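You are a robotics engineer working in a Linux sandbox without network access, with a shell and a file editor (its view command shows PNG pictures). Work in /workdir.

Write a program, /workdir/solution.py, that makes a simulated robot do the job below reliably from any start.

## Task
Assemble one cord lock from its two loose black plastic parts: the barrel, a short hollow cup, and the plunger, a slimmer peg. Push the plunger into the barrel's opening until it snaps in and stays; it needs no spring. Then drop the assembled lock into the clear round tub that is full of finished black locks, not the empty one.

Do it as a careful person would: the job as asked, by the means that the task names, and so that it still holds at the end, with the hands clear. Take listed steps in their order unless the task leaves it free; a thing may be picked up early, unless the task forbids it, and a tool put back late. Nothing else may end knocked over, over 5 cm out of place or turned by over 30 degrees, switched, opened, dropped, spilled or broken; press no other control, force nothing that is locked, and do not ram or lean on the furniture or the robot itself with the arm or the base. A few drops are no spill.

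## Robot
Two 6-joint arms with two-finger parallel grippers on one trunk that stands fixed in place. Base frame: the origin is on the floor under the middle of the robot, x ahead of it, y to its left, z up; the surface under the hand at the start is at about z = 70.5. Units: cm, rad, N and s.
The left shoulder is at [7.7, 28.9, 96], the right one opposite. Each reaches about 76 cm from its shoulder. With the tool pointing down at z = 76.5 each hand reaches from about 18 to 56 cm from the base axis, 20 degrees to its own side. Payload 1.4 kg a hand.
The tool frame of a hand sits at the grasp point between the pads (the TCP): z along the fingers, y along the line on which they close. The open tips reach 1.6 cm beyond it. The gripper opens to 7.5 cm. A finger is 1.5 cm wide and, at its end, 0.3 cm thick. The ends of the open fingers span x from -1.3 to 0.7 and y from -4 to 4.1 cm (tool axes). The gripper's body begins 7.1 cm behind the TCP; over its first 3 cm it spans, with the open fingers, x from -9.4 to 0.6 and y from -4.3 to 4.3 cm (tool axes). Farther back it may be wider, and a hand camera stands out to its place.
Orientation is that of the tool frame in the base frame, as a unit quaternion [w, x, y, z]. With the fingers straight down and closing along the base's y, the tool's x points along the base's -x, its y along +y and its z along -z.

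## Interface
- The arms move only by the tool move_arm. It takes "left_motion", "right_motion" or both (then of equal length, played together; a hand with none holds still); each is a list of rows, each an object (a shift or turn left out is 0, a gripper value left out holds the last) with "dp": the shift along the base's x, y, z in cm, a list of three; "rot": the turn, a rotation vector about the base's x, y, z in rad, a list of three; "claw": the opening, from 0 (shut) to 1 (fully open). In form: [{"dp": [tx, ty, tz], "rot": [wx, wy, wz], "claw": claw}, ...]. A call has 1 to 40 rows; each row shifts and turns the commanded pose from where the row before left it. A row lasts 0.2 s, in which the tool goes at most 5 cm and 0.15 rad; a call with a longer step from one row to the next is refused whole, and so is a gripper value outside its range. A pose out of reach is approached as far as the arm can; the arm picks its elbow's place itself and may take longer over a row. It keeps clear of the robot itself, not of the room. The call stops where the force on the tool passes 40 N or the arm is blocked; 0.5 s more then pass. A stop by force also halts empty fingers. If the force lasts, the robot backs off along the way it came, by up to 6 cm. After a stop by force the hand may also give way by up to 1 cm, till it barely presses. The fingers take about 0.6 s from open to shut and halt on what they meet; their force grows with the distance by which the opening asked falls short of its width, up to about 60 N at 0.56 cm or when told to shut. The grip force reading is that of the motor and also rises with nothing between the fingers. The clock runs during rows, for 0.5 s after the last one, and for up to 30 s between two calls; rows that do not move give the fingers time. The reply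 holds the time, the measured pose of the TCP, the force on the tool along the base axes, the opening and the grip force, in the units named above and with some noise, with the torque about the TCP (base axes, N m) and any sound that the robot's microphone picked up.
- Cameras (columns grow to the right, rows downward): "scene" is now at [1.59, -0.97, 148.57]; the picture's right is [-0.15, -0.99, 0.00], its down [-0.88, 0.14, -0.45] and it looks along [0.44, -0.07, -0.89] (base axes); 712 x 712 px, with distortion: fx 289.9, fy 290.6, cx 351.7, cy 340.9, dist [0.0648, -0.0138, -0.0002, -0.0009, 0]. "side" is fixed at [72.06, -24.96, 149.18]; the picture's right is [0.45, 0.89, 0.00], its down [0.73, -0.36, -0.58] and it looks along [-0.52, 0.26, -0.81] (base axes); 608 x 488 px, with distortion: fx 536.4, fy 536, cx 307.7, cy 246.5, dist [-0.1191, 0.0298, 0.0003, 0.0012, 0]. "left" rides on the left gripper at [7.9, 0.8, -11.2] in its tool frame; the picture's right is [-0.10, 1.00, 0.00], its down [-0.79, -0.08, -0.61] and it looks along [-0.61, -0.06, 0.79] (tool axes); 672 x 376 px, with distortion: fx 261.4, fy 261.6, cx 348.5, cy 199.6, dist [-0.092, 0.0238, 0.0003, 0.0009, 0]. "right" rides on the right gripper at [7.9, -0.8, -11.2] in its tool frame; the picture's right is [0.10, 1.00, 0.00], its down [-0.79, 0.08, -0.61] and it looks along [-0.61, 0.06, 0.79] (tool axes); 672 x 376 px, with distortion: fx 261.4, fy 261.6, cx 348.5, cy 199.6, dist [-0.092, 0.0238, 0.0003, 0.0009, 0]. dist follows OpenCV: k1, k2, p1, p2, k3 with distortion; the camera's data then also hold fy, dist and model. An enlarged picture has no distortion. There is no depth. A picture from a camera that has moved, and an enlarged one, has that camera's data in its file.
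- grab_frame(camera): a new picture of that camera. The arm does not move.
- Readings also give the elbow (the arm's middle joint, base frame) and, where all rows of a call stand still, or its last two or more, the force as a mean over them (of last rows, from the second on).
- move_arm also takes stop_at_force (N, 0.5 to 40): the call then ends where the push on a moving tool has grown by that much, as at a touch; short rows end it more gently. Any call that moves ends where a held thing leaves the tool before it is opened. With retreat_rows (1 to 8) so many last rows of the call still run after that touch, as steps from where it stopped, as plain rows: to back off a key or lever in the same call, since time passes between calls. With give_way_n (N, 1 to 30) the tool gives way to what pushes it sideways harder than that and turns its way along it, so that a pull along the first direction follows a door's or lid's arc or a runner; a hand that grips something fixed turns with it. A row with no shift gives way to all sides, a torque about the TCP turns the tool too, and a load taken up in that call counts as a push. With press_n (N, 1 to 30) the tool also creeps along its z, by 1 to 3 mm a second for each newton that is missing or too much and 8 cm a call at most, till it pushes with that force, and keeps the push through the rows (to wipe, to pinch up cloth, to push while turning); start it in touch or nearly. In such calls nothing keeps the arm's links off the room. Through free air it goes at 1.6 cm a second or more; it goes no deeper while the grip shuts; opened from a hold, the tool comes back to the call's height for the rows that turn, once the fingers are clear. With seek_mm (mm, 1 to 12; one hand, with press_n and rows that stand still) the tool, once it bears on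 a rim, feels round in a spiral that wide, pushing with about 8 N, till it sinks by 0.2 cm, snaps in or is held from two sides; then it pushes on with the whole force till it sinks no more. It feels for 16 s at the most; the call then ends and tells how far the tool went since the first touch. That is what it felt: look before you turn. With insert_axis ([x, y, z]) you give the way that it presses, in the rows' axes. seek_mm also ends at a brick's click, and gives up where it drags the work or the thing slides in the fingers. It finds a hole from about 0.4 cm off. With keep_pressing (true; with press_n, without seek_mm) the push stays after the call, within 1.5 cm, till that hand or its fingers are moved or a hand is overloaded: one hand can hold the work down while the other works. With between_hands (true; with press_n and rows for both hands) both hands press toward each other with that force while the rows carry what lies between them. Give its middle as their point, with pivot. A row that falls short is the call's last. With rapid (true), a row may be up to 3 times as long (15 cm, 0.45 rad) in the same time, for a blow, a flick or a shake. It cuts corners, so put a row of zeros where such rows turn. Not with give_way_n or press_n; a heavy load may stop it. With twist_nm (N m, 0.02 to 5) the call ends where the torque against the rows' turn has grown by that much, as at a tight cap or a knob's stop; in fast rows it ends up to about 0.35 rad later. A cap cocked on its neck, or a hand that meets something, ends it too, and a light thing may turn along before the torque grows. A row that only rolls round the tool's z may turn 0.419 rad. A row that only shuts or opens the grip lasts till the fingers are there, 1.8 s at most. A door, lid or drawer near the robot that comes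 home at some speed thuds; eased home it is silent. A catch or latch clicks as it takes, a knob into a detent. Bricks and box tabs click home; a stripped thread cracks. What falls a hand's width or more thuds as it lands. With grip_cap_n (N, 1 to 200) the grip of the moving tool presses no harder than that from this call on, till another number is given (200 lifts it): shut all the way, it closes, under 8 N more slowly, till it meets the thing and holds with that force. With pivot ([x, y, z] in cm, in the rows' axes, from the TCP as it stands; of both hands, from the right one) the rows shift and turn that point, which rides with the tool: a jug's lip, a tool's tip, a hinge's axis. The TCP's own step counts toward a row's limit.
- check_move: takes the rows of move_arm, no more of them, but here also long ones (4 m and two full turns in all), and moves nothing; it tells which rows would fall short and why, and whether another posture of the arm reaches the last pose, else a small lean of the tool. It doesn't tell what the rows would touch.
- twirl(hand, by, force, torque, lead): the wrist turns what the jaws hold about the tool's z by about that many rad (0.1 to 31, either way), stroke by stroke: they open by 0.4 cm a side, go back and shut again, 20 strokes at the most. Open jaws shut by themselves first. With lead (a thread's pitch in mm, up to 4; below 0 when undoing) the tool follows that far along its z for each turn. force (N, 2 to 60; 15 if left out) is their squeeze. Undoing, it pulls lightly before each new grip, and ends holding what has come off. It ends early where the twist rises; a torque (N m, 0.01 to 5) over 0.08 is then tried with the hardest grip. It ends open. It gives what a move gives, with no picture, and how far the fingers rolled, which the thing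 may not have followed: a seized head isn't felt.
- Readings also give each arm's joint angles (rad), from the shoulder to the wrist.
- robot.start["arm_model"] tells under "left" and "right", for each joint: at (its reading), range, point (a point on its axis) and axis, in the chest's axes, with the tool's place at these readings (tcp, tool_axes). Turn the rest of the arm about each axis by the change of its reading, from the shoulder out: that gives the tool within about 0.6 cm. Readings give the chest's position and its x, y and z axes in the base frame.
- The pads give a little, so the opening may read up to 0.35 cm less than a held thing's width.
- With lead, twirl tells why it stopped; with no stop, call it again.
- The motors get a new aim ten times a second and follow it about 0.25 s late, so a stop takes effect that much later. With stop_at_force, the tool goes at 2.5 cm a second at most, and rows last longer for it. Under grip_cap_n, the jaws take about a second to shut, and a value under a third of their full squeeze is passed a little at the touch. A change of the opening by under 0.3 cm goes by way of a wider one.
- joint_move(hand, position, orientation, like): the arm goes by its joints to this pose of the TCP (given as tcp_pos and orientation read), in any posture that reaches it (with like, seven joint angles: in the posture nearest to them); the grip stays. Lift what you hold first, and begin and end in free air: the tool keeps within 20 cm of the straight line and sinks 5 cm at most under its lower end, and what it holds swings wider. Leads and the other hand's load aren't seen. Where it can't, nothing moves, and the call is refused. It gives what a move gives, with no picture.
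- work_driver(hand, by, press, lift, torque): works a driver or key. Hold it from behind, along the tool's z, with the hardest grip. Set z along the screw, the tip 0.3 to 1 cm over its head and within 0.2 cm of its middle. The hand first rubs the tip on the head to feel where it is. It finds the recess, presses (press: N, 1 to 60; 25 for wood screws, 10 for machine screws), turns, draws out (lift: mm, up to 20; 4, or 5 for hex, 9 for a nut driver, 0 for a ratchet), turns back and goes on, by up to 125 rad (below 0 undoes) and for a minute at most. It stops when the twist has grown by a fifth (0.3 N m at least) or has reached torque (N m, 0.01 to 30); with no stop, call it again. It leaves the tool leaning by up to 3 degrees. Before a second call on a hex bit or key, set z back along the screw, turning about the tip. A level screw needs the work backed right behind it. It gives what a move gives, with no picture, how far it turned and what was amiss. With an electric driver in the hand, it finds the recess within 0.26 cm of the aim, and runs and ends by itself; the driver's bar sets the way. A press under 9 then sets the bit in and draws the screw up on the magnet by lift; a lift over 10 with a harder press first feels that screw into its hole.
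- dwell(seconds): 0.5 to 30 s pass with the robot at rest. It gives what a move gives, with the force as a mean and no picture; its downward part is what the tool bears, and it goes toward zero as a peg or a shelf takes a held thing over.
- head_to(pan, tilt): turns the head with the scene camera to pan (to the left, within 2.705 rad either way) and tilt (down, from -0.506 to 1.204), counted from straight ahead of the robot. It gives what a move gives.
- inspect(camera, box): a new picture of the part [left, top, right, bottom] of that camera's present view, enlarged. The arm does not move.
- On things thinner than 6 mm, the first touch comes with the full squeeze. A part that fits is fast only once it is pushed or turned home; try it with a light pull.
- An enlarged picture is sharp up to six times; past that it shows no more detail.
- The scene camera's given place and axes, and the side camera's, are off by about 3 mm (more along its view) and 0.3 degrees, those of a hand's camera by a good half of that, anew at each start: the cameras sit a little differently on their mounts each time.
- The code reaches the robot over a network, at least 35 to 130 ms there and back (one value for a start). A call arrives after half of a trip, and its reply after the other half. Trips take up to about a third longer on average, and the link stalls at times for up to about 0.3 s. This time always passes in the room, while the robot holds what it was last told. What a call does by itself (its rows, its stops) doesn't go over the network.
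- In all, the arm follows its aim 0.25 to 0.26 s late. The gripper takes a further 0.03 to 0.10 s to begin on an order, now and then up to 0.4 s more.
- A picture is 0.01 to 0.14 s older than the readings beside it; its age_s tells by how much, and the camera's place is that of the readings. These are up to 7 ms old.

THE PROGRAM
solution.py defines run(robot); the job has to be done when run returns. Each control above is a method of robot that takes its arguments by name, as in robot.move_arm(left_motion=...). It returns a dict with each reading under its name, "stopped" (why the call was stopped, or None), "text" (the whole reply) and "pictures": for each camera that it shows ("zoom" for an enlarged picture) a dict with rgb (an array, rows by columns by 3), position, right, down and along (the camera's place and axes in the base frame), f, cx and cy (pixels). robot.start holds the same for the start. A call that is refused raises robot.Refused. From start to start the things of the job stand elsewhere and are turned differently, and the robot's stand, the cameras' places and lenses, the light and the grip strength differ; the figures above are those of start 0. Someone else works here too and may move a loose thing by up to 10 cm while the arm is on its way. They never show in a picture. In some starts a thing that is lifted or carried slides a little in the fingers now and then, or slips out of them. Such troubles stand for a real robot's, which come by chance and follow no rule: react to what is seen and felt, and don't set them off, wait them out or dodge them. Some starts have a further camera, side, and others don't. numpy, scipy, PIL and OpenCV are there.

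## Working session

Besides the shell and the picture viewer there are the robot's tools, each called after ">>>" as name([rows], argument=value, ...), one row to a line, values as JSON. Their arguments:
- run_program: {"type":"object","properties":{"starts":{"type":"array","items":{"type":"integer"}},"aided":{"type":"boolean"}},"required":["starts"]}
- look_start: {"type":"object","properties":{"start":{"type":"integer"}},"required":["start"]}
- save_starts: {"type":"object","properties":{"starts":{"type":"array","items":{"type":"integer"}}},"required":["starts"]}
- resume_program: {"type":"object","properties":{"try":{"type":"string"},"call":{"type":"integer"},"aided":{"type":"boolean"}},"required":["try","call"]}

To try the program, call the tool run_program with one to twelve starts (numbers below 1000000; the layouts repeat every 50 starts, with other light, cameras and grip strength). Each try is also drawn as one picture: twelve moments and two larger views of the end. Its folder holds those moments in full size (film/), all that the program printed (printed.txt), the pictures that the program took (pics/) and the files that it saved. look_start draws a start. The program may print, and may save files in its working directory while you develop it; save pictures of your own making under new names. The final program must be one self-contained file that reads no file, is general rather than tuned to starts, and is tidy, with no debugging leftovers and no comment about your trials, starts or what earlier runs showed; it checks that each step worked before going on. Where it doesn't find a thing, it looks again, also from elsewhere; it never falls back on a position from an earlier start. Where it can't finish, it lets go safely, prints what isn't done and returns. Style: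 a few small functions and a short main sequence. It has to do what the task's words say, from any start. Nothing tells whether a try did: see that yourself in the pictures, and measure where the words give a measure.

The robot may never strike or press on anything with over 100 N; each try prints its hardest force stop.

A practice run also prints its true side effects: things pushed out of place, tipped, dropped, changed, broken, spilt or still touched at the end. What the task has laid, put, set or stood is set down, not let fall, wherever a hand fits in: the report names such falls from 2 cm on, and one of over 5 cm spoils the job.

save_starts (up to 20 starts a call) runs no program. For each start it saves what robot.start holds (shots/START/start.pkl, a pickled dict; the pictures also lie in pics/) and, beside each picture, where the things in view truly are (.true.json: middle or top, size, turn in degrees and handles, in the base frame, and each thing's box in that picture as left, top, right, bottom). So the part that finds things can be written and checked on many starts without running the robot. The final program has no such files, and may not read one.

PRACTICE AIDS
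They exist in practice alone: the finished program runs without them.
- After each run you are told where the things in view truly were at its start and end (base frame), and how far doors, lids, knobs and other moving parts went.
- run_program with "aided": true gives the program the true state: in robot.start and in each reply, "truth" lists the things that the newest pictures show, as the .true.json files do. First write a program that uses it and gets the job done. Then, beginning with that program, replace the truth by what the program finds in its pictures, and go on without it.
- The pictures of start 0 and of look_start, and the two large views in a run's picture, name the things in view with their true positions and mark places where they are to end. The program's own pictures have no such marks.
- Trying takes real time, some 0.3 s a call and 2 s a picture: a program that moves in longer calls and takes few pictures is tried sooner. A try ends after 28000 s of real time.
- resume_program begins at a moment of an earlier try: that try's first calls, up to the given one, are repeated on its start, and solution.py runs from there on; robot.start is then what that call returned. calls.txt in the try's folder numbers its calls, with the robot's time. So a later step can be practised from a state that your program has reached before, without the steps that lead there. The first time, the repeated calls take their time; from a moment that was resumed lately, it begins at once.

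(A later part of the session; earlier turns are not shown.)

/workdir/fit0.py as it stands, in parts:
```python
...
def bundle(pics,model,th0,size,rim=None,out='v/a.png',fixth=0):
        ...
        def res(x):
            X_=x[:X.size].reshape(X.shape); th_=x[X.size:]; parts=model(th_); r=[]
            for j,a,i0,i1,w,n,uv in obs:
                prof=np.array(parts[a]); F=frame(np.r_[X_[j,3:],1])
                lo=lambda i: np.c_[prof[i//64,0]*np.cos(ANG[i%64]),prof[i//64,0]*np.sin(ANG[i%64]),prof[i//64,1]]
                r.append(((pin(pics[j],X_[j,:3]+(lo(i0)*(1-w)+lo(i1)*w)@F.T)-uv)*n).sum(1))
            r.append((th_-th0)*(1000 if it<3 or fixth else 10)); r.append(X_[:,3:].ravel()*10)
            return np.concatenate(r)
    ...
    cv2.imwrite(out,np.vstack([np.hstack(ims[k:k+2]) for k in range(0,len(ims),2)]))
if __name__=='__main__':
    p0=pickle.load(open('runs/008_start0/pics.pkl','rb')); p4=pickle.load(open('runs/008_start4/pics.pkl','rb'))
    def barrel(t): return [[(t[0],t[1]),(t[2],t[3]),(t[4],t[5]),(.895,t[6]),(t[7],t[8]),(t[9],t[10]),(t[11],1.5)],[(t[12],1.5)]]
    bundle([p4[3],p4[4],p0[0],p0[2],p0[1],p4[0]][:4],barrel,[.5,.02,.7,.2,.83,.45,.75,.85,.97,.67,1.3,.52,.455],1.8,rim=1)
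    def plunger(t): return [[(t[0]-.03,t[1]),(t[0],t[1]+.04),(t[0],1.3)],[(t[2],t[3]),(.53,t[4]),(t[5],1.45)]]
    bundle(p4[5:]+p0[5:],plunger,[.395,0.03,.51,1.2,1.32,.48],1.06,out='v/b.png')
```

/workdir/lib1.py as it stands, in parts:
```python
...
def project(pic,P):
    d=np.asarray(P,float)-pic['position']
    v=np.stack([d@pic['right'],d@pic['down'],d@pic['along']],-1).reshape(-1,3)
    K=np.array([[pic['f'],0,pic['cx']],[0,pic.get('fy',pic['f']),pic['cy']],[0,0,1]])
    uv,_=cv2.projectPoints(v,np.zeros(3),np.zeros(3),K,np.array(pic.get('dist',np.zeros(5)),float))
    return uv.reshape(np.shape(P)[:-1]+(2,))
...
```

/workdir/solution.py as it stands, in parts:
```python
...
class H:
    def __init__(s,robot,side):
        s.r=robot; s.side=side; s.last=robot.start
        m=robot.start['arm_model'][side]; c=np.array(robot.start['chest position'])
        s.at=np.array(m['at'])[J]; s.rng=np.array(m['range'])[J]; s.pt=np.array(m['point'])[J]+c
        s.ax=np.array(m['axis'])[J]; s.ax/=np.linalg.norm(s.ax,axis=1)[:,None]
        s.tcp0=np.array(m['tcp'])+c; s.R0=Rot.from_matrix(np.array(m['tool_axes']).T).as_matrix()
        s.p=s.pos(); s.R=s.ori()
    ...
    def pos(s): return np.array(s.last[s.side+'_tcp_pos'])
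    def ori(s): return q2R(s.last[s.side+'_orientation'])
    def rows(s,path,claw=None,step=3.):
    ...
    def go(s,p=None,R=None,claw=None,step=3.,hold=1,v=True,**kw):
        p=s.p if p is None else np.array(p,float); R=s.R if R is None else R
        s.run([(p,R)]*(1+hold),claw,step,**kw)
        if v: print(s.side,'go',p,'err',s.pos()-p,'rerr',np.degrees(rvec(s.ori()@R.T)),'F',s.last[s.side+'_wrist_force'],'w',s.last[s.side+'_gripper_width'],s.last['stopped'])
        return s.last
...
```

View /workdir/v/a.png

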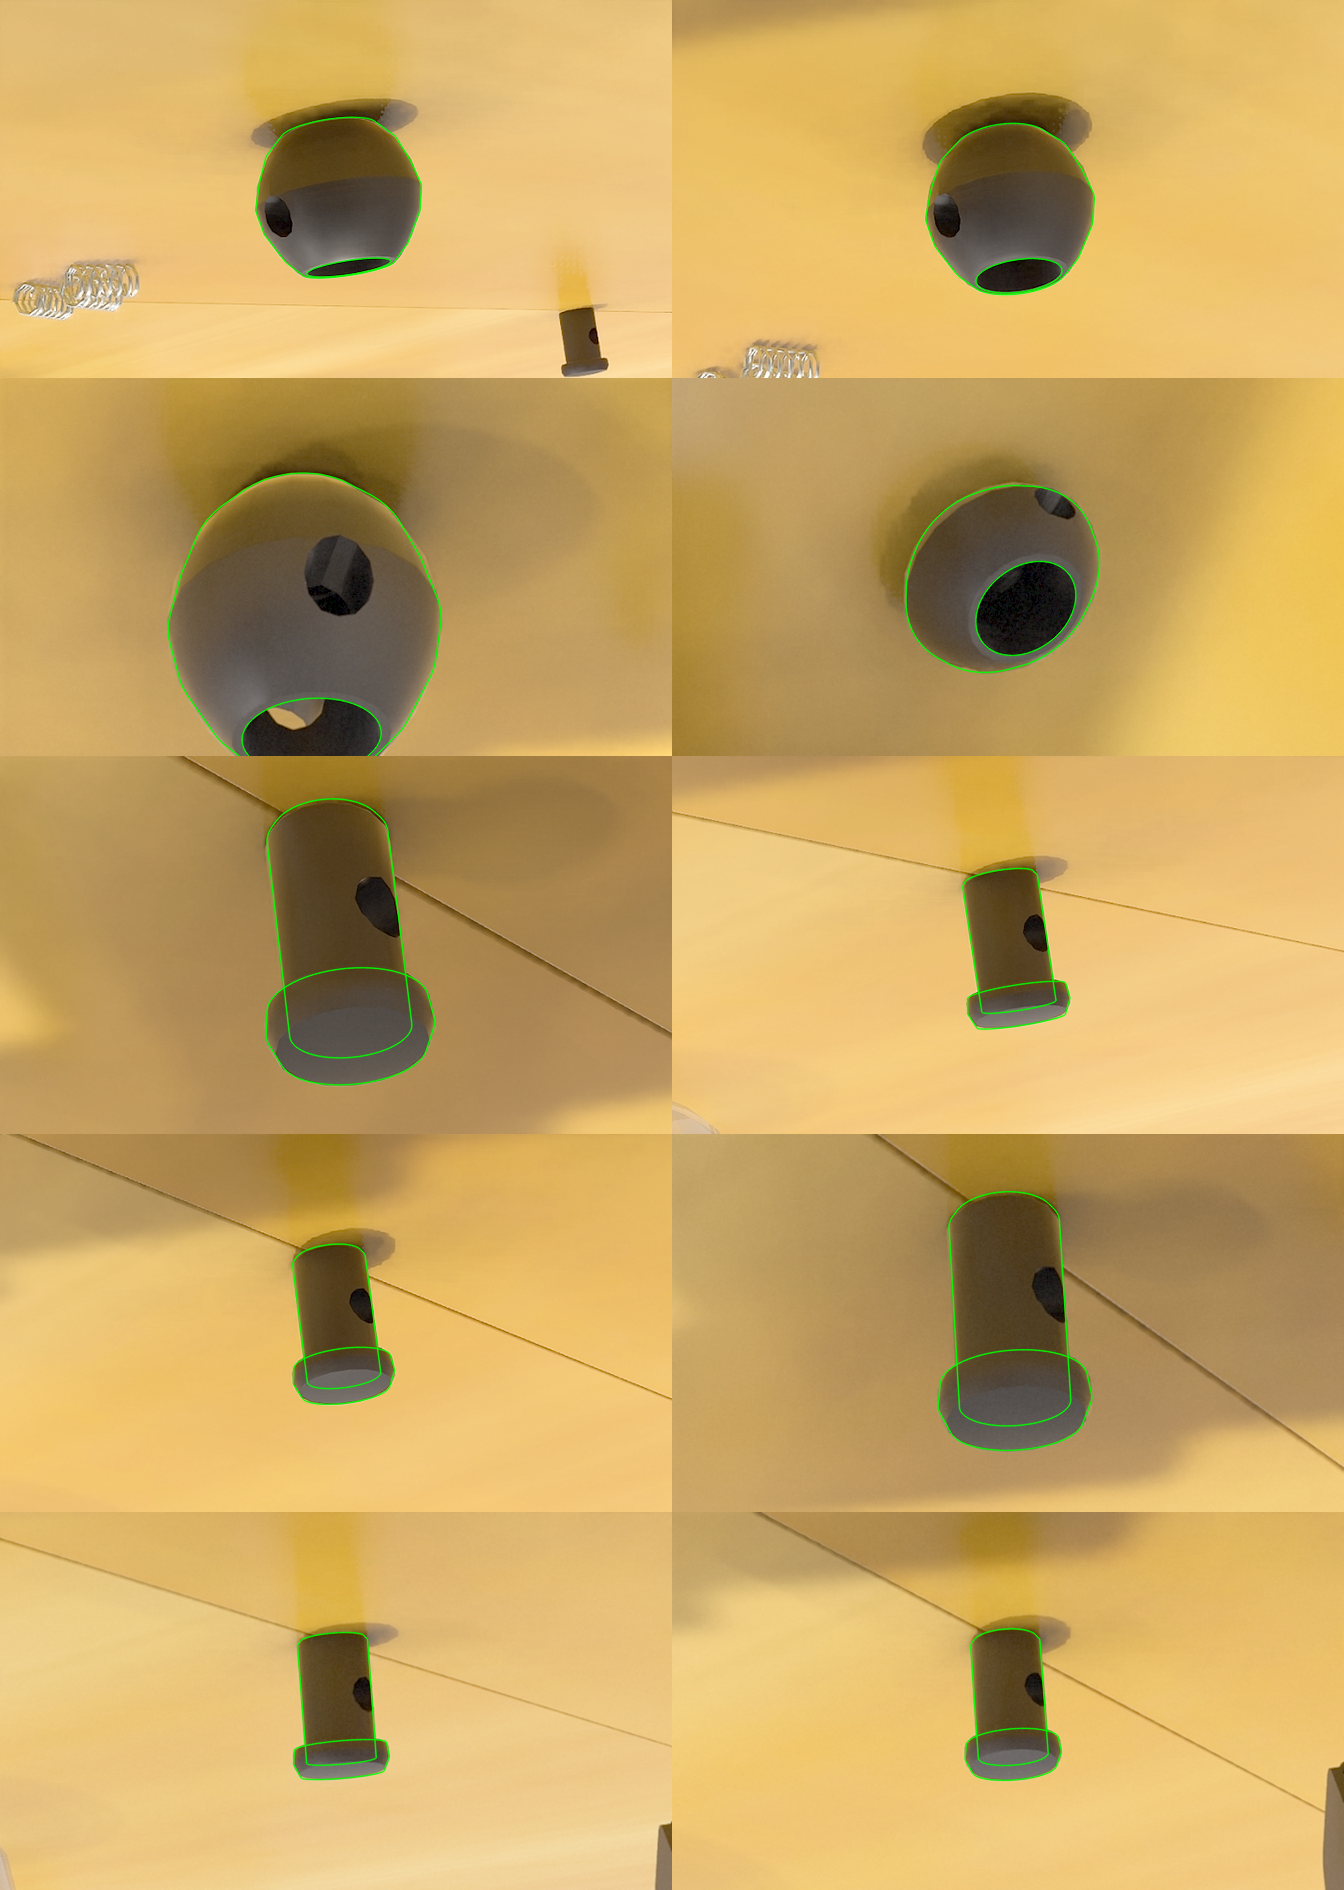

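```bash
cd /workdir; python3 - <<'E'
s=open('fit0.py').read()
s=s.replace("r.append(X_[:,3:].ravel()*10)","r.append((X_[:,3:]-AX).ravel()*AW)")
s=s.replace("if __name__=='__main__':","AX=0;AW=10\nif __name__=='__main__':")
s=s.replace("    bundle([p4[3]","    #bundle([p4[3]")
s=s.replace("    bundle(p4[5:]","    AX=np.radians([[1.2,3.4]]*3+[[.4,-.8]]*3);AW=1000\n    bundle(p4[5:]")
s=s.replace("(.53,t[4]),(t[5],1.45)]]","(.53,t[4]),(t[5],1.45)]]")
open('fit1.py','w').write(s)
E
python3 fit1.py
cat > tips.py <<'E'
from lib1 import *
from scipy.ndimage import map_coordinates
out={'left':[],'right':[]}
for i in range(40):
    s=pickle.load(open(f'shots/{i}/start.pkl','rb'))
    for side in out:
        pic=s['pictures'][side]; m=s['arm_model'][side]
        R=np.array(m['tool_axes']).T; p=np.array(s[side+'_tcp_pos'])
        C=np.array([pic['right'],pic['down'],pic['along']]).T
        if i<3: print(side,R.T@(pic['position']-p),(R.T@C).T.ravel(),pic['cx'],pic['cy'],pic['f'],pic['dist'])
        im=cv2.resize(pic['rgb'][140:200,250:440,0],None,fx=6,fy=6,interpolation=cv2.INTER_CUBIC)
        mk=(im<.55*np.percentile(im,70)).astype(np.uint8)
        n,lab,st,c=cv2.connectedComponentsWithStats(mk)
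        r=[]
        for u in (20,175):
            k=lab[-1,u*6]
            if k==0: break
            v=st[k,1]; uu=np.nonzero(lab[v:v+12]==k)[1].mean()
            r+=[(uu+.5)/6-.5+250,(v)/6-.5+140]
        if len(r)==4: out[side].append(r)
for side in out:
    a=np.array(out[side]); md=np.median(a,0); ok=(np.abs(a-md)<9).all(1); a=a[ok]
    print(side,len(a),a.mean(0),a.std(0),'sep',(a[:,2]-a[:,0]).mean(),(a[:,2]-a[:,0]).std())
    pic=s['pictures'][side]; m=s['arm_model'][side]; R=np.array(m['tool_axes']).T; p=np.array(s[side+'_tcp_pos'])
    for x in (.7,.5,.3,0,-.6): print(x,project(pic,p+np.array([[x,-3.85,1.6],[x,3.85,1.6]])@R.T).ravel())
E
python3 tips.py
```

```text
th [ 0.387 -0.01   0.511  1.194  1.319  0.481] med 0.5000859370093061
[53.693 -0.918 71.158] [1.211 3.345] 10.539094188337272
[53.727 -0.491 71.132] [1.249 3.433] 16.597831410706153
[53.894 -0.343 71.175] [1.187 3.379] 16.920514158994994
[54.478 -0.563 70.786] [ 0.397 -0.812] 11.530926209246253
[54.498 -0.52  70.546] [ 0.432 -0.78 ] 17.797643455531297
[54.547 -0.364 70.608] [ 0.403 -0.795] 17.849317120164113
left [  7.955   0.808 -11.232] [-0.099  0.995  0.003 -0.786 -0.077 -0.613 -0.61  -0.063  0.79 ] 348.5 199.6 261.4 [-0.092  0.024  0.     0.001  0.   ]
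right [  7.918  -0.721 -11.191] [ 0.096  0.995  0.003 -0.787  0.078 -0.613 -0.61   0.057  0.79 ] 348.5 199.6 261.4 [-0.092  0.024  0.     0.001  0.   ]
left [  7.907   0.828 -11.192] [-0.097  0.995 -0.    -0.787 -0.077 -0.612 -0.61  -0.06   0.79 ] 348.5 199.6 261.4 [-0.092  0.024  0.     0.001  0.   ]
right [  7.896  -0.711 -11.162] [ 0.098  0.995  0.    -0.787  0.077 -0.613 -0.61   0.06   0.791] 348.5 199.6 261.4 [-0.092  0.024  0.     0.001  0.   ]
left [  7.839   0.809 -11.21 ] [-0.097  0.995 -0.001 -0.787 -0.078 -0.612 -0.609 -0.058  0.791] 348.5 199.6 261.4 [-0.092  0.024  0.     0.001  0.   ]
right [  7.819  -0.772 -11.183] [ 0.098  0.995 -0.001 -0.787  0.077 -0.612 -0.609  0.061  0.791] 348.5 199.6 261.4 [-0.092  0.024  0.     0.001  0.   ]
left 37 [278.843 169.27  417.297 157.149] [2.086 1.956 2.115 2.177] sep 138.4538697813463 1.984592531718425
0.7 [280.045 166.951 416.786 155.053]
0.5 [280.917 169.949 416.588 158.243]
0.3 [281.778 172.902 416.391 161.383]
0 [283.048 177.247 416.099 166.002]
-0.6 [285.512 185.646 415.525 174.92 ]
right 36 [278.127 157.454 417.627 169.324] [2.045 2.12  2.192 2.066] sep 139.5002171816849 2.2016163834837648
0.7 [281.412 155.513 418.171 167.141]
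0.5 [281.605 158.698 417.291 170.141]
0.3 [281.796 161.833 416.423 173.096]
0 [282.081 166.444 415.142 177.445]
-0.6 [282.641 175.348 412.659 185.85 ]
```

```bash
cd /workdir; cat > core.py <<'E'
import cv2
import numpy as np
from scipy.ndimage import map_coordinates
from scipy.spatial.transform import Rotation

UP = np.array([0.0, 0.0, 1.0])
JOINTS = [0, 1, 3, 4, 5, 6]
FINGERTIP = np.array([0.55, 0.0, 1.6])
BARREL = {"solids": [[(.52, .02), (.71, .21), (.82, .48), (.895, .75), (.845, 1.0), (.665, 1.33), (.50, 1.5)]],
          "bore": [(.453, 1.5)], "length": 1.5}
PLUNGER = {"solids": [[(.36, 0), (.387, .04), (.387, 1.3)], [(.51, 1.2), (.53, 1.33), (.48, 1.46)]], "length": 1.46}


def unit(v):
    return np.asarray(v, float) / np.linalg.norm(v)


def turn(rotvec):
    return cv2.Rodrigues(np.asarray(rotvec, float))[0]


def rotvec(matrix):
    return Rotation.from_matrix(matrix).as_rotvec()


def swing(a, b):
    """The shortest turn that takes direction a to direction b."""
    normal = np.cross(a, b)
    return turn(normal / (np.linalg.norm(normal) + 1e-12) * np.arctan2(np.linalg.norm(normal), np.dot(a, b)))


def heading(yaw, rise=0.0):
    return np.array([np.cos(yaw) * np.cos(rise), np.sin(yaw) * np.cos(rise), np.sin(rise)])


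def attitude(yaw, tilt):
    return turn([0, 0, yaw]) @ turn([0, -tilt, 0]) @ np.diag([-1.0, 1.0, -1.0])


class View:
    def __init__(self, pic):
        self.rgb = pic["rgb"]
        self.eye = np.array(pic["position"], float)
        self.axes = Rotation.from_matrix(np.array([pic["right"], pic["down"], pic["along"]]).T).as_matrix()
        self.f = np.array([pic["f"], pic.get("fy", pic["f"])])
        self.centre = np.array([pic["cx"], pic["cy"]])
        self.dist = np.array(pic.get("dist", np.zeros(5)), float)
        self.light = cv2.GaussianBlur(np.sqrt(self.rgb[..., 0] + np.float32(4)), (0, 0), 1.0)

    def project(self, points):
        v = (points - self.eye) @ self.axes
        xy = v[..., :2] / v[..., 2:]
        r2 = (xy ** 2).sum(-1, keepdims=True)
        return xy * (1 + self.dist[0] * r2 + self.dist[1] * r2 ** 2) * self.f + self.centre

    def ray(self, uv):
        """Direction through a pixel of an undistorted picture, with depth 1."""
        return self.axes @ np.append((uv - self.centre) / self.f, 1.0)

    def moved(self, eye, axes):
        other = View.__new__(View)
        other.__dict__.update(self.__dict__, eye=eye, axes=axes)
        return other


class Arm:
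    def __init__(self, robot, side):
        self.robot, self.side, self.reply = robot, side, robot.start
        model, chest = robot.start["arm_model"][side], np.array(robot.start["chest position"])
        self.zero, self.range = np.array(model["at"])[JOINTS], np.array(model["range"])[JOINTS]
        self.pivots = np.array(model["point"])[JOINTS] + chest
        self.hinges = [unit(model["axis"][j]) for j in JOINTS]
        self.tcp0 = model["tcp"] + chest
        self.axes0 = Rotation.from_matrix(np.array(model["tool_axes"]).T).as_matrix()
        self.aim = self.pose()
        self.lens = View(robot.start["pictures"][side])
        self.mount = self.axes0.T @ (self.lens.eye - self.aim[0]), self.axes0.T @ self.lens.axes
        self.tip = FINGERTIP.copy()

    def read(self, name):
        return np.array(self.reply[f"{self.side}_{name}"])

    def pose(self):
        return self.read("tcp_pos"), Rotation.from_quat(np.roll(self.read("orientation"), -1)).as_matrix()

    def forward(self, q):
        rot, shift, pivots, hinges = np.eye(3), np.zeros(3), [], []
        for pivot, hinge, angle in zip(self.pivots, self.hinges, q - self.zero):
            pivots.append(rot @ pivot + shift)
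            hinges.append(rot @ hinge)
            rot = rot @ turn(hinge * angle)
            shift = pivots[-1] - rot @ pivot
        tcp = rot @ self.tcp0 + shift
        return tcp, rot @ self.axes0, np.vstack([np.cross(hinges, tcp - pivots).T, np.transpose(hinges)])

    def solve(self, tcp, axes):
        q = self.zero.copy()
        for _ in range(40):
            at, rot, jac = self.forward(q)
            error = np.r_[tcp - at, 20 * rotvec(axes @ rot.T)]
            if np.linalg.norm(error) < 1e-3:
                return q
            jac[3:] *= 20
            step = np.linalg.solve(jac.T @ jac + 0.05 * np.eye(6), jac.T @ error)
            q = np.clip(q + step * min(1, 0.4 / np.abs(step).max()), *self.range.T)
        return None

    def move(self, *poses, claw=None, step=3.0, rest=1, **options):
        rows = []
        for tcp, axes in poses:
            shift, spin = tcp - self.aim[0], rotvec(axes @ self.aim[1].T)
            n = int(max(np.linalg.norm(shift) / step, np.linalg.norm(spin) / 0.12)) + 1
            rows += [{"dp": (shift / n).tolist(), "rot": (spin / n).tolist()} for _ in range(n)]
            self.aim = tcp, axes
        rows += [{"dp": [0, 0, 0]} for _ in range(rest)]
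        if claw is not None:
            rows[0]["claw"] = claw
        for i in range(0, len(rows), 40):
            self.reply = self.robot.move_arm(**{f"{self.side}_motion": rows[i:i + 40]}, **options)
            if self.reply["stopped"]:
                print("STOP", self.reply["stopped"])
                self.aim = self.pose()
                return False
        return True

    def look(self, point, zoom):
        tcp, axes = self.pose()
        uv = self.lens.moved(tcp + axes @ self.mount[0], axes @ self.mount[1]).project(point)
        return enlarge(self.robot, self.side, self.lens, uv, zoom)

    def seen_from(self, view):
        """The tool's pose at which a picture of this hand was taken."""
        axes = view.axes @ self.mount[1].T
        return view.eye - axes @ self.mount[0], axes


def enlarge(robot, camera, lens, uv, zoom):
    size = np.array(lens.rgb.shape[1::-1])
    half = size / zoom / 2
    uv = np.clip(uv, half, size - half)
    return View(robot.inspect(camera=camera, box=np.r_[uv - half, uv + half].clip(0).tolist())["pictures"]["zoom"])


def rings(profile):
    angles = np.linspace(0, 2 * np.pi, 40, endpoint=False)
    return np.vstack([np.c_[r * np.cos(angles), r * np.sin(angles), np.full(40, h)] for r, h in profile])


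def hull(view, profile, foot, axis):
    points = foot + rings(profile) @ swing(UP, axis).T
    return points[cv2.convexHull(view.project(points).astype(np.float32), returnPoints=False)[:, 0]]


def silhouette(view, shape, foot, axis):
    mask = np.zeros(view.light.shape, np.uint8)
    for profile in shape["solids"]:
        cv2.fillConvexPoly(mask, np.int32(view.project(hull(view, profile, foot, axis)) * 16), 1, shift=4)
    return mask


def outline(view, profile, foot, axis):
    """Evenly spaced points of a convex solid's outline, with their outward normals in the picture."""
    points = hull(view, profile, foot, axis)
    points = np.vstack([points, points[:1]])
    sides = np.diff(view.project(points), axis=0)
    lengths = np.linalg.norm(sides, axis=1)
    ends = np.r_[0, np.cumsum(lengths)]
    along = np.arange(0, ends[-1], 2.5)
    k = np.searchsorted(ends, along, side="right") - 1
    share = ((along - ends[k]) / lengths[k])[:, None]
    return points[k] * (1 - share) + points[k + 1] * share, np.c_[sides[k, 1], -sides[k, 0]] / lengths[k, None]


def edges(view, uv, normals, reach):
    """Where along each normal the picture brightens most, and how strongly."""
    steps = np.arange(-reach - 0.5, reach + 0.6, 0.5)
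    spots = uv[:, None] + steps[:, None] * normals[:, None]
    values = map_coordinates(view.light, [spots[..., 1], spots[..., 0]], order=1, mode="nearest")
    rise, steps = values[:, 2:] - values[:, :-2], steps[1:-1]
    k = np.argmax(rise * (1 - 0.5 * (steps / reach) ** 2), axis=1).clip(1, len(steps) - 2)
    a, b, c = (rise[np.arange(len(k)), k + d] for d in (-1, 0, 1))
    return steps[k] + 0.5 * np.clip(0.5 * (a - c) / np.minimum(a - 2 * b + c, -1e-6), -1, 1), b


def covered(mask, uv):
    return map_coordinates(mask, uv.T[::-1], order=0, cval=1) > 0


def match(view, shape, foot, axis, slack):
    """Slides the shape's silhouette over the picture, up to slack cm: (contrast, foot) of the best place."""
    depth = (foot - view.eye) @ view.axes[:, 2]
    pixels = view.f[0] / depth
    shrink = min(1.0, 24 / pixels)
    light = np.log(cv2.resize(view.light, None, fx=shrink, fy=shrink, interpolation=cv2.INTER_AREA))
    uv = view.project(foot)
    stamp = view.moved(view.eye, view.axes)
    stamp.f, stamp.centre, stamp.light = view.f * shrink, (view.centre - uv) * shrink + 70, np.zeros((141, 141))
    inside = silhouette(stamp, shape, foot, axis)
    ring = cv2.dilate(inside, np.ones((7, 7))) - inside
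    score = cv2.filter2D(light, -1, np.float32(ring / ring.sum() - inside / inside.sum()))
    rows, cols = np.indices(score.shape)
    score[np.hypot(cols - uv[0] * shrink, rows - uv[1] * shrink) > slack * pixels * shrink] = 0
    _, contrast, _, best = cv2.minMaxLoc(score)
    return contrast, view.eye + depth * view.ray((np.array(best) + 0.5) / shrink - 0.5)


def fit(views, shape, foot, axis, slack=1.0, sway=0.1, reach=0.12, spans=None, hidden=None):
    """Fits the shape's outline to the edges in one or more pictures: (foot, axis, share of the outline found)."""
    first_foot, first_axis = foot, axis
    for shrink in (1, 1, .7, .5, .35, .25, .25, .2, .2):
        rows, misses, hits = [], [], []
        for i, view in enumerate(views):
            pixels = view.f[0] / ((foot - view.eye) @ view.axes[:, 2])
            window = max(2.0, reach * shrink * pixels)
            own = cv2.erode(silhouette(view, shape, foot, axis), np.ones((5, 5)))
            low, high = spans[i] if spans else (-1, 9)
            contours = [(solid, 0.3) for solid in shape["solids"]]
            if "bore" in shape and shrink < 1 and axis @ unit(view.eye - foot) > 0.15:
                contours.append((shape["bore"], 0.08))
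            for profile, least in contours:
                points, normals = outline(view, profile, foot, axis)
                uv, height = view.project(points), (points - foot) @ axis
                keep = (height > low) & (height < high) & ~covered(own * (len(profile) > 1), uv)
                if hidden:
                    keep &= ~covered(hidden[i], uv)
                points, normals, uv = points[keep], normals[keep], uv[keep]
                miss, strength = edges(view, uv, normals, window)
                good = strength > least
                nudges = [0.01 * d + 0 * points for d in np.eye(3)] + [np.cross(0.01 * d, points - foot) for d in np.eye(3)]
                rows.append(np.array([((view.project(points + d) - uv) * normals).sum(1) * 100 for d in nudges]).T[good])
                misses.append(miss[good])
                hits.append(good & (np.abs(miss) < 1.6))
        jac, miss = np.vstack(rows), np.concatenate(misses)
        prior = np.diag([4 / slack] * 3 + [4 / sway] * 3)
        pull = prior @ np.r_[first_foot - foot, np.cross(axis, first_axis)]
        change = np.zeros(6)
        for _ in range(5):
            weight = 1 / (1 + ((miss - jac @ change) / (0.4 + 3 * shrink ** 2)) ** 2)
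            change = np.linalg.solve(jac.T * weight @ jac + prior ** 2, jac.T * weight @ miss + prior @ pull)
        foot, axis = foot + change[:3], turn(change[3:]) @ axis
    hits = np.concatenate(hits)
    return foot, axis, hits.sum() / max(len(hits), 20)


def calibrate_tip(arm):
    """Finds where the open fingertips truly lie as this hand's camera sees them."""
    tcp, axes = arm.pose()
    view = arm.look(tcp + axes @ FINGERTIP, 3.5)
    tcp, axes = arm.seen_from(view)
    half = axes[:, 1] * (arm.read("gripper_width") / 2 + 0.16)
    rows, sides = [], []
    for end in (half, -half):
        tip = tcp + axes @ FINGERTIP + end
        u, v = np.int32(view.project(tip))
        patch = view.light[v - 35:v + 55, u - 60:u + 60]
        dark = patch < (np.percentile(patch, 5) + np.percentile(patch, 60)) / 2
        _, labels = cv2.connectedComponents(dark.astype(np.uint8))
        finger = labels == np.bincount(labels[-1], dark[-1]).argmax()
        top = np.flatnonzero(finger.any(1))[0]
        ray = unit(view.ray(np.array([u - 60 + np.nonzero(finger[top:top + 7])[1].mean(), v - 35 + top - 0.5])))
        across = np.eye(3) - np.outer(ray, ray)
        rows.append(across)
        sides.append(across @ (view.eye - tip))
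    shift = np.linalg.lstsq(np.vstack(rows), np.concatenate(sides), rcond=None)[0]
    print("tip", axes.T @ shift, np.abs(np.vstack(rows) @ shift - np.concatenate(sides)).max())
    arm.tip = FINGERTIP + axes.T @ shift
E
cat > dbg.py <<'E'
import pickle
np.set_printoptions(precision=3,suppress=True,linewidth=200)
_n=[0]
def draw(tag,view,*things):
    im=(255*(view.rgb[...,::-1]/255.)**.6).astype(np.uint8).copy()
    for shape,foot,axis in things:
        for pr in shape['solids']+([shape['bore']] if 'bore' in shape else []):
            uv=view.project(hull(view,pr,foot,axis))
            for k in range(len(uv)):
                a,b=uv[k],uv[(k+1)%len(uv)]; n=max(1,int(np.linalg.norm(b-a)/5))
                for t in np.arange(n)/n:
                    x,y=np.round(a+(b-a)*t).astype(int)
                    if 0<=y<im.shape[0] and 0<=x<im.shape[1]: im[y,x]=(0,255,0)
    _n[0]+=1; cv2.imwrite('d%03d_%s.jpg'%(_n[0],tag),im,[1,92])
def truth(r): return {t['name']:np.array(t['centre']) for t in r['truth']}
E
cat > body.py <<'E'
def find(arm,shape,foot,axis=UP,zoom=3,slack=3,span=None):
    v=arm.look(foot+.75*axis,zoom)
    c,f=match(v,shape,foot,axis,slack)
    f,a,q=fit([v],shape,f,axis,slack=2,reach=.2,spans=[span or (.1,9)])
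    print('find',round(c,2),f,np.degrees(a[:2]),round(q,2)); draw('find',v,(shape,f,a))
    return v,f,a
def level(view,foot,axis):
    R=swing(axis,UP); return view.moved(R@(view.eye-foot),R@view.axes)
def run(robot):
    L=Arm(robot,'left'); W=Arm(robot,'right')
    T=truth(robot.start); B=T['lock barrel']-[0,0,.7]; P=T['lock plunger']-[0,0,.7]
    yawof=lambda X:np.arctan2(X[1]-30,X[0]-6)
    tilt=.7; R=attitude(yawof(P),tilt); h=heading(yawof(P))
    L.move((P-3*h+[0,0,12]-R@L.tip,R),(P-3*h+[0,0,5]-R@L.tip,R))
    calibrate_tip(L)
    v,P,a=find(L,PLUNGER,P)
    R=swing(UP,a)@R
    lag=np.array([0,0,.45])
    corner=1.05
    for hgt in (1.5,0,0,0,0):
        goal=P+a*(corner+hgt)-R@L.tip
        L.move((goal+[0,0,2]-lag,R),(goal-lag,R),claw=.36,step=1)
        lag=L.pose()[0]-L.aim[0]
        v,P,a=find(L,PLUNGER,P,a,zoom=5.5,slack=1)
        tcp,ax=L.seen_from(v); err=tcp+ax@L.tip-(P+a*corner)
        print('lag',lag,'err',err,'roll',np.degrees(ax[:,1]@a))
        if hgt==0 and np.linalg.norm(err)<.13: break
    # watcher
    def watch(X,az,el=.42,d=28):
        Rw=attitude(az,.8); eye=X+[0,0,1.5]-d*heading(az,-el)
        tcp=eye-Rw@W.mount[0]; print('watch',tcp,W.solve(tcp,Rw))
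        W.move((tcp+[0,0,6],Rw),(tcp,Rw),rest=3)
    watch(P,yawof(P)+1.4)
    vw,Pw,aw=find(W,PLUNGER,P,zoom=3,slack=4)
    draw('w',W.look(Pw+[0,0,1.2],6))
    L.move(claw=0,rest=6)
    print('width',L.read('gripper_width'),L.read('grip_force'))
    draw('w',W.look(Pw+[0,0,1.2],6))
    v,P,a=find(L,PLUNGER,P,a,zoom=5.5,slack=.5)
    tcp,ax=L.seen_from(v); held=ax.T@(P-tcp),ax.T@a
    L.move((L.aim[0]+[0,0,3],R),step=1)
    tcp,ax=L.pose()
    v,P,a=find(L,PLUNGER,tcp+ax@held[0],ax@held[1],zoom=5.5,slack=.5,span=(-1,9))
    tcp,ax=L.seen_from(v); print('held',held); held=ax.T@(P-tcp),ax.T@a; print('held',held)
    draw('w',W.look(Pw+[0,0,3.2],6))
    R=turn([0,0,yawof(B)-yawof(P)])@R
    L.move((B+[0,0,3.5]-R@held[0],R))
    watch(B,yawof(B)+1.6)
    v,B,b=find(L,BARREL,B,span=(.5,9))
    vw,Bw,bw=find(W,BARREL,B,zoom=3,slack=4,span=(.5,9))
    vw,Bw,bw=find(W,BARREL,Bw,bw,zoom=6,slack=1,span=(.5,9))
    goal=B+b*2.3-R@held[0]
    L.move((goal+[0,0,2]-lag,R),(goal-lag,R),step=1)
    v,B,b=find(L,BARREL,B+0,b,zoom=4.5,slack=1,span=(.5,9))
    draw('w',W.look(Bw+[0,0,1.5],6))
    pickle.dump(dict(held=held,tip=L.tip,aimL=L.aim,aimW=W.aim,B=B,b=b,Bw=Bw,bw=bw),open('state.pkl','wb'))
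E
cat core.py dbg.py body.py > solution.py
```

```text
(no output)
```

>>> run_program(starts=[4], aided=true)

```text
start 4: the program ran to its end; ended at 28 s after 30 calls; force stops 0; side effects: none; picture: runs/009_start4/film.png
truly, at the start (base frame, cm): lock barrel middle [36.3, 8.5, 71.2], turned -168.0 degrees; tub of cord locks middle [31.3, -12.5, 73.8], turned -119.0 degrees; empty clear tub middle [56.2, -15.5, 73.8], turned -90.0 degrees; bag of springs middle [35.4, -40.2, 71.7]; lock plunger middle [54.5, 0.0, 71.2], turned -90.0 degrees; kitchen scale tare button middle [56.9, -39.0, 72.4], slid to -0.0 (shut 0.0, open 0.2); kitchen scale middle [65.5, -33.5, 71.4], turned -90.0 degrees
truly, at the end (base frame, cm): lock barrel middle [36.3, 8.5, 71.2], turned -168.0 degrees; tub of cord locks middle [31.3, -12.5, 73.8], turned -119.0 degrees; lock spring coils middle [37.9, 2.4, 70.7], slid to 0.0 (shut 0.0, open 0.7); lock spring middle [42.2, 15.3, 70.7], turned 110.0 degrees; lock spring coils middle [42.7, 15.4, 70.7], slid to 0.0 (shut 0.0, open 0.7); lock spring coils middle [45.1, 20.6, 70.7], slid to 0.0 (shut 0.0, open 0.7); lock spring middle [48.1, 18.1, 70.7], turned 161.0 degrees; lock spring coils middle [48.3, 18.6, 70.7], slid to 0.0 (shut 0.0, open 0.7); lock spring coils middle [48.9, 17.8, 70.7], slid to 0.0 (shut 0.0, open 0.7); lock spring middle [49.4, 17.7, 70.7], turned -100.0 degrees; lock spring middle [49.0, 18.9, 70.7], turned -150.0 degrees; lock spring coils middle [48.7, 19.3, 70.7], slid to 0.0 (shut 0.0, open 0.7); lock spring middle [49.7, 18.5, 70.7], turned 169.0 degrees; lock spring middle [50.5, 17.2, 70.7], turned -162.0 degrees; lock spring coils middle [50.3, 17.7, 70.7],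 slid to 0.0 (shut 0.0, open 0.7); lock spring coils middle [49.8, 18.9, 70.7], slid to 0.0 (shut 0.0, open 0.7)
truly, parts that move: kitchen scale tare button slides from 0 (shut) to 2 (open) mm: -0 at the start, -0 to -0 on the way, -0 at the end; lock spring coils slides from 0 (shut) to 7 (open) mm: 0 at the start, 0 to 0 on the way, 0 at the end
tip [ 0.082  0.079 -0.093] 0.0023750416408525703
find 0.64 [53.938 -0.393 71.243] [1.085 2.263] 0.99
find 0.74 [53.738 -0.374 71.225] [1.433 2.702] 0.98
lag [-0.09  -0.108  0.48 ] err [ 0.061 -0.049  1.558] roll 1.0533513441936957
find 0.74 [53.737 -0.277 71.182] [1.544 2.586] 1.0
lag [ 0.163 -0.144  0.686] err [ 0.162 -0.108  0.26 ] roll 0.973205828184103
find 0.75 [53.683 -0.265 71.175] [1.844 2.514] 0.99
lag [ 0.204 -0.175  0.856] err [ 0.018 -0.037  0.233] roll 1.0415842706843461
find 0.75 [53.66  -0.247 71.175] [1.723 2.581] 0.99
lag [ 0.123 -0.117  0.723] err [-0.109  0.011 -0.131] roll 1.0429404945429126
find 0.75 [53.67  -0.261 71.182] [1.708 2.636] 0.98
lag [ 0.009 -0.058  0.58 ] err [-0.189  0.057 -0.139] roll 1.076105044822666
watch [45.096 -8.655 82.002] [ 0.419  0.442  2.149 -0.205  1.277 -0.298]
find 0.35 [54.229 -0.566 71.138] [-0.542  0.492] 0.47
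width 0.0 40.4
find 0.58 [53.948 -0.582 71.165] [1.822 2.574] 0.8
find 0.22 [53.968 -0.491 71.841] [2.822 2.28 ] 0.27
held (array([1.063, 0.073, 2.586]), array([-0.661,  0.014, -0.751]))
held (array([1.337, 0.101, 3.535]), array([-0.659,  0.019, -0.752]))
watch [29.063 -1.071 81.32 ] [ 0.871  0.234  2.522 -0.411  1.49  -0.078]
find 0.64 [35.906  7.833 70.874] [1.164 2.255] 1.0
find 0.64 [36.345  8.71  70.968] [-0.199  0.55 ] 1.0
find 0.62 [36.505  8.941 70.868] [-1.227  0.19 ] 0.98
find 0.67 [35.75   7.902 70.878] [1.223 2.962] 0.93
```

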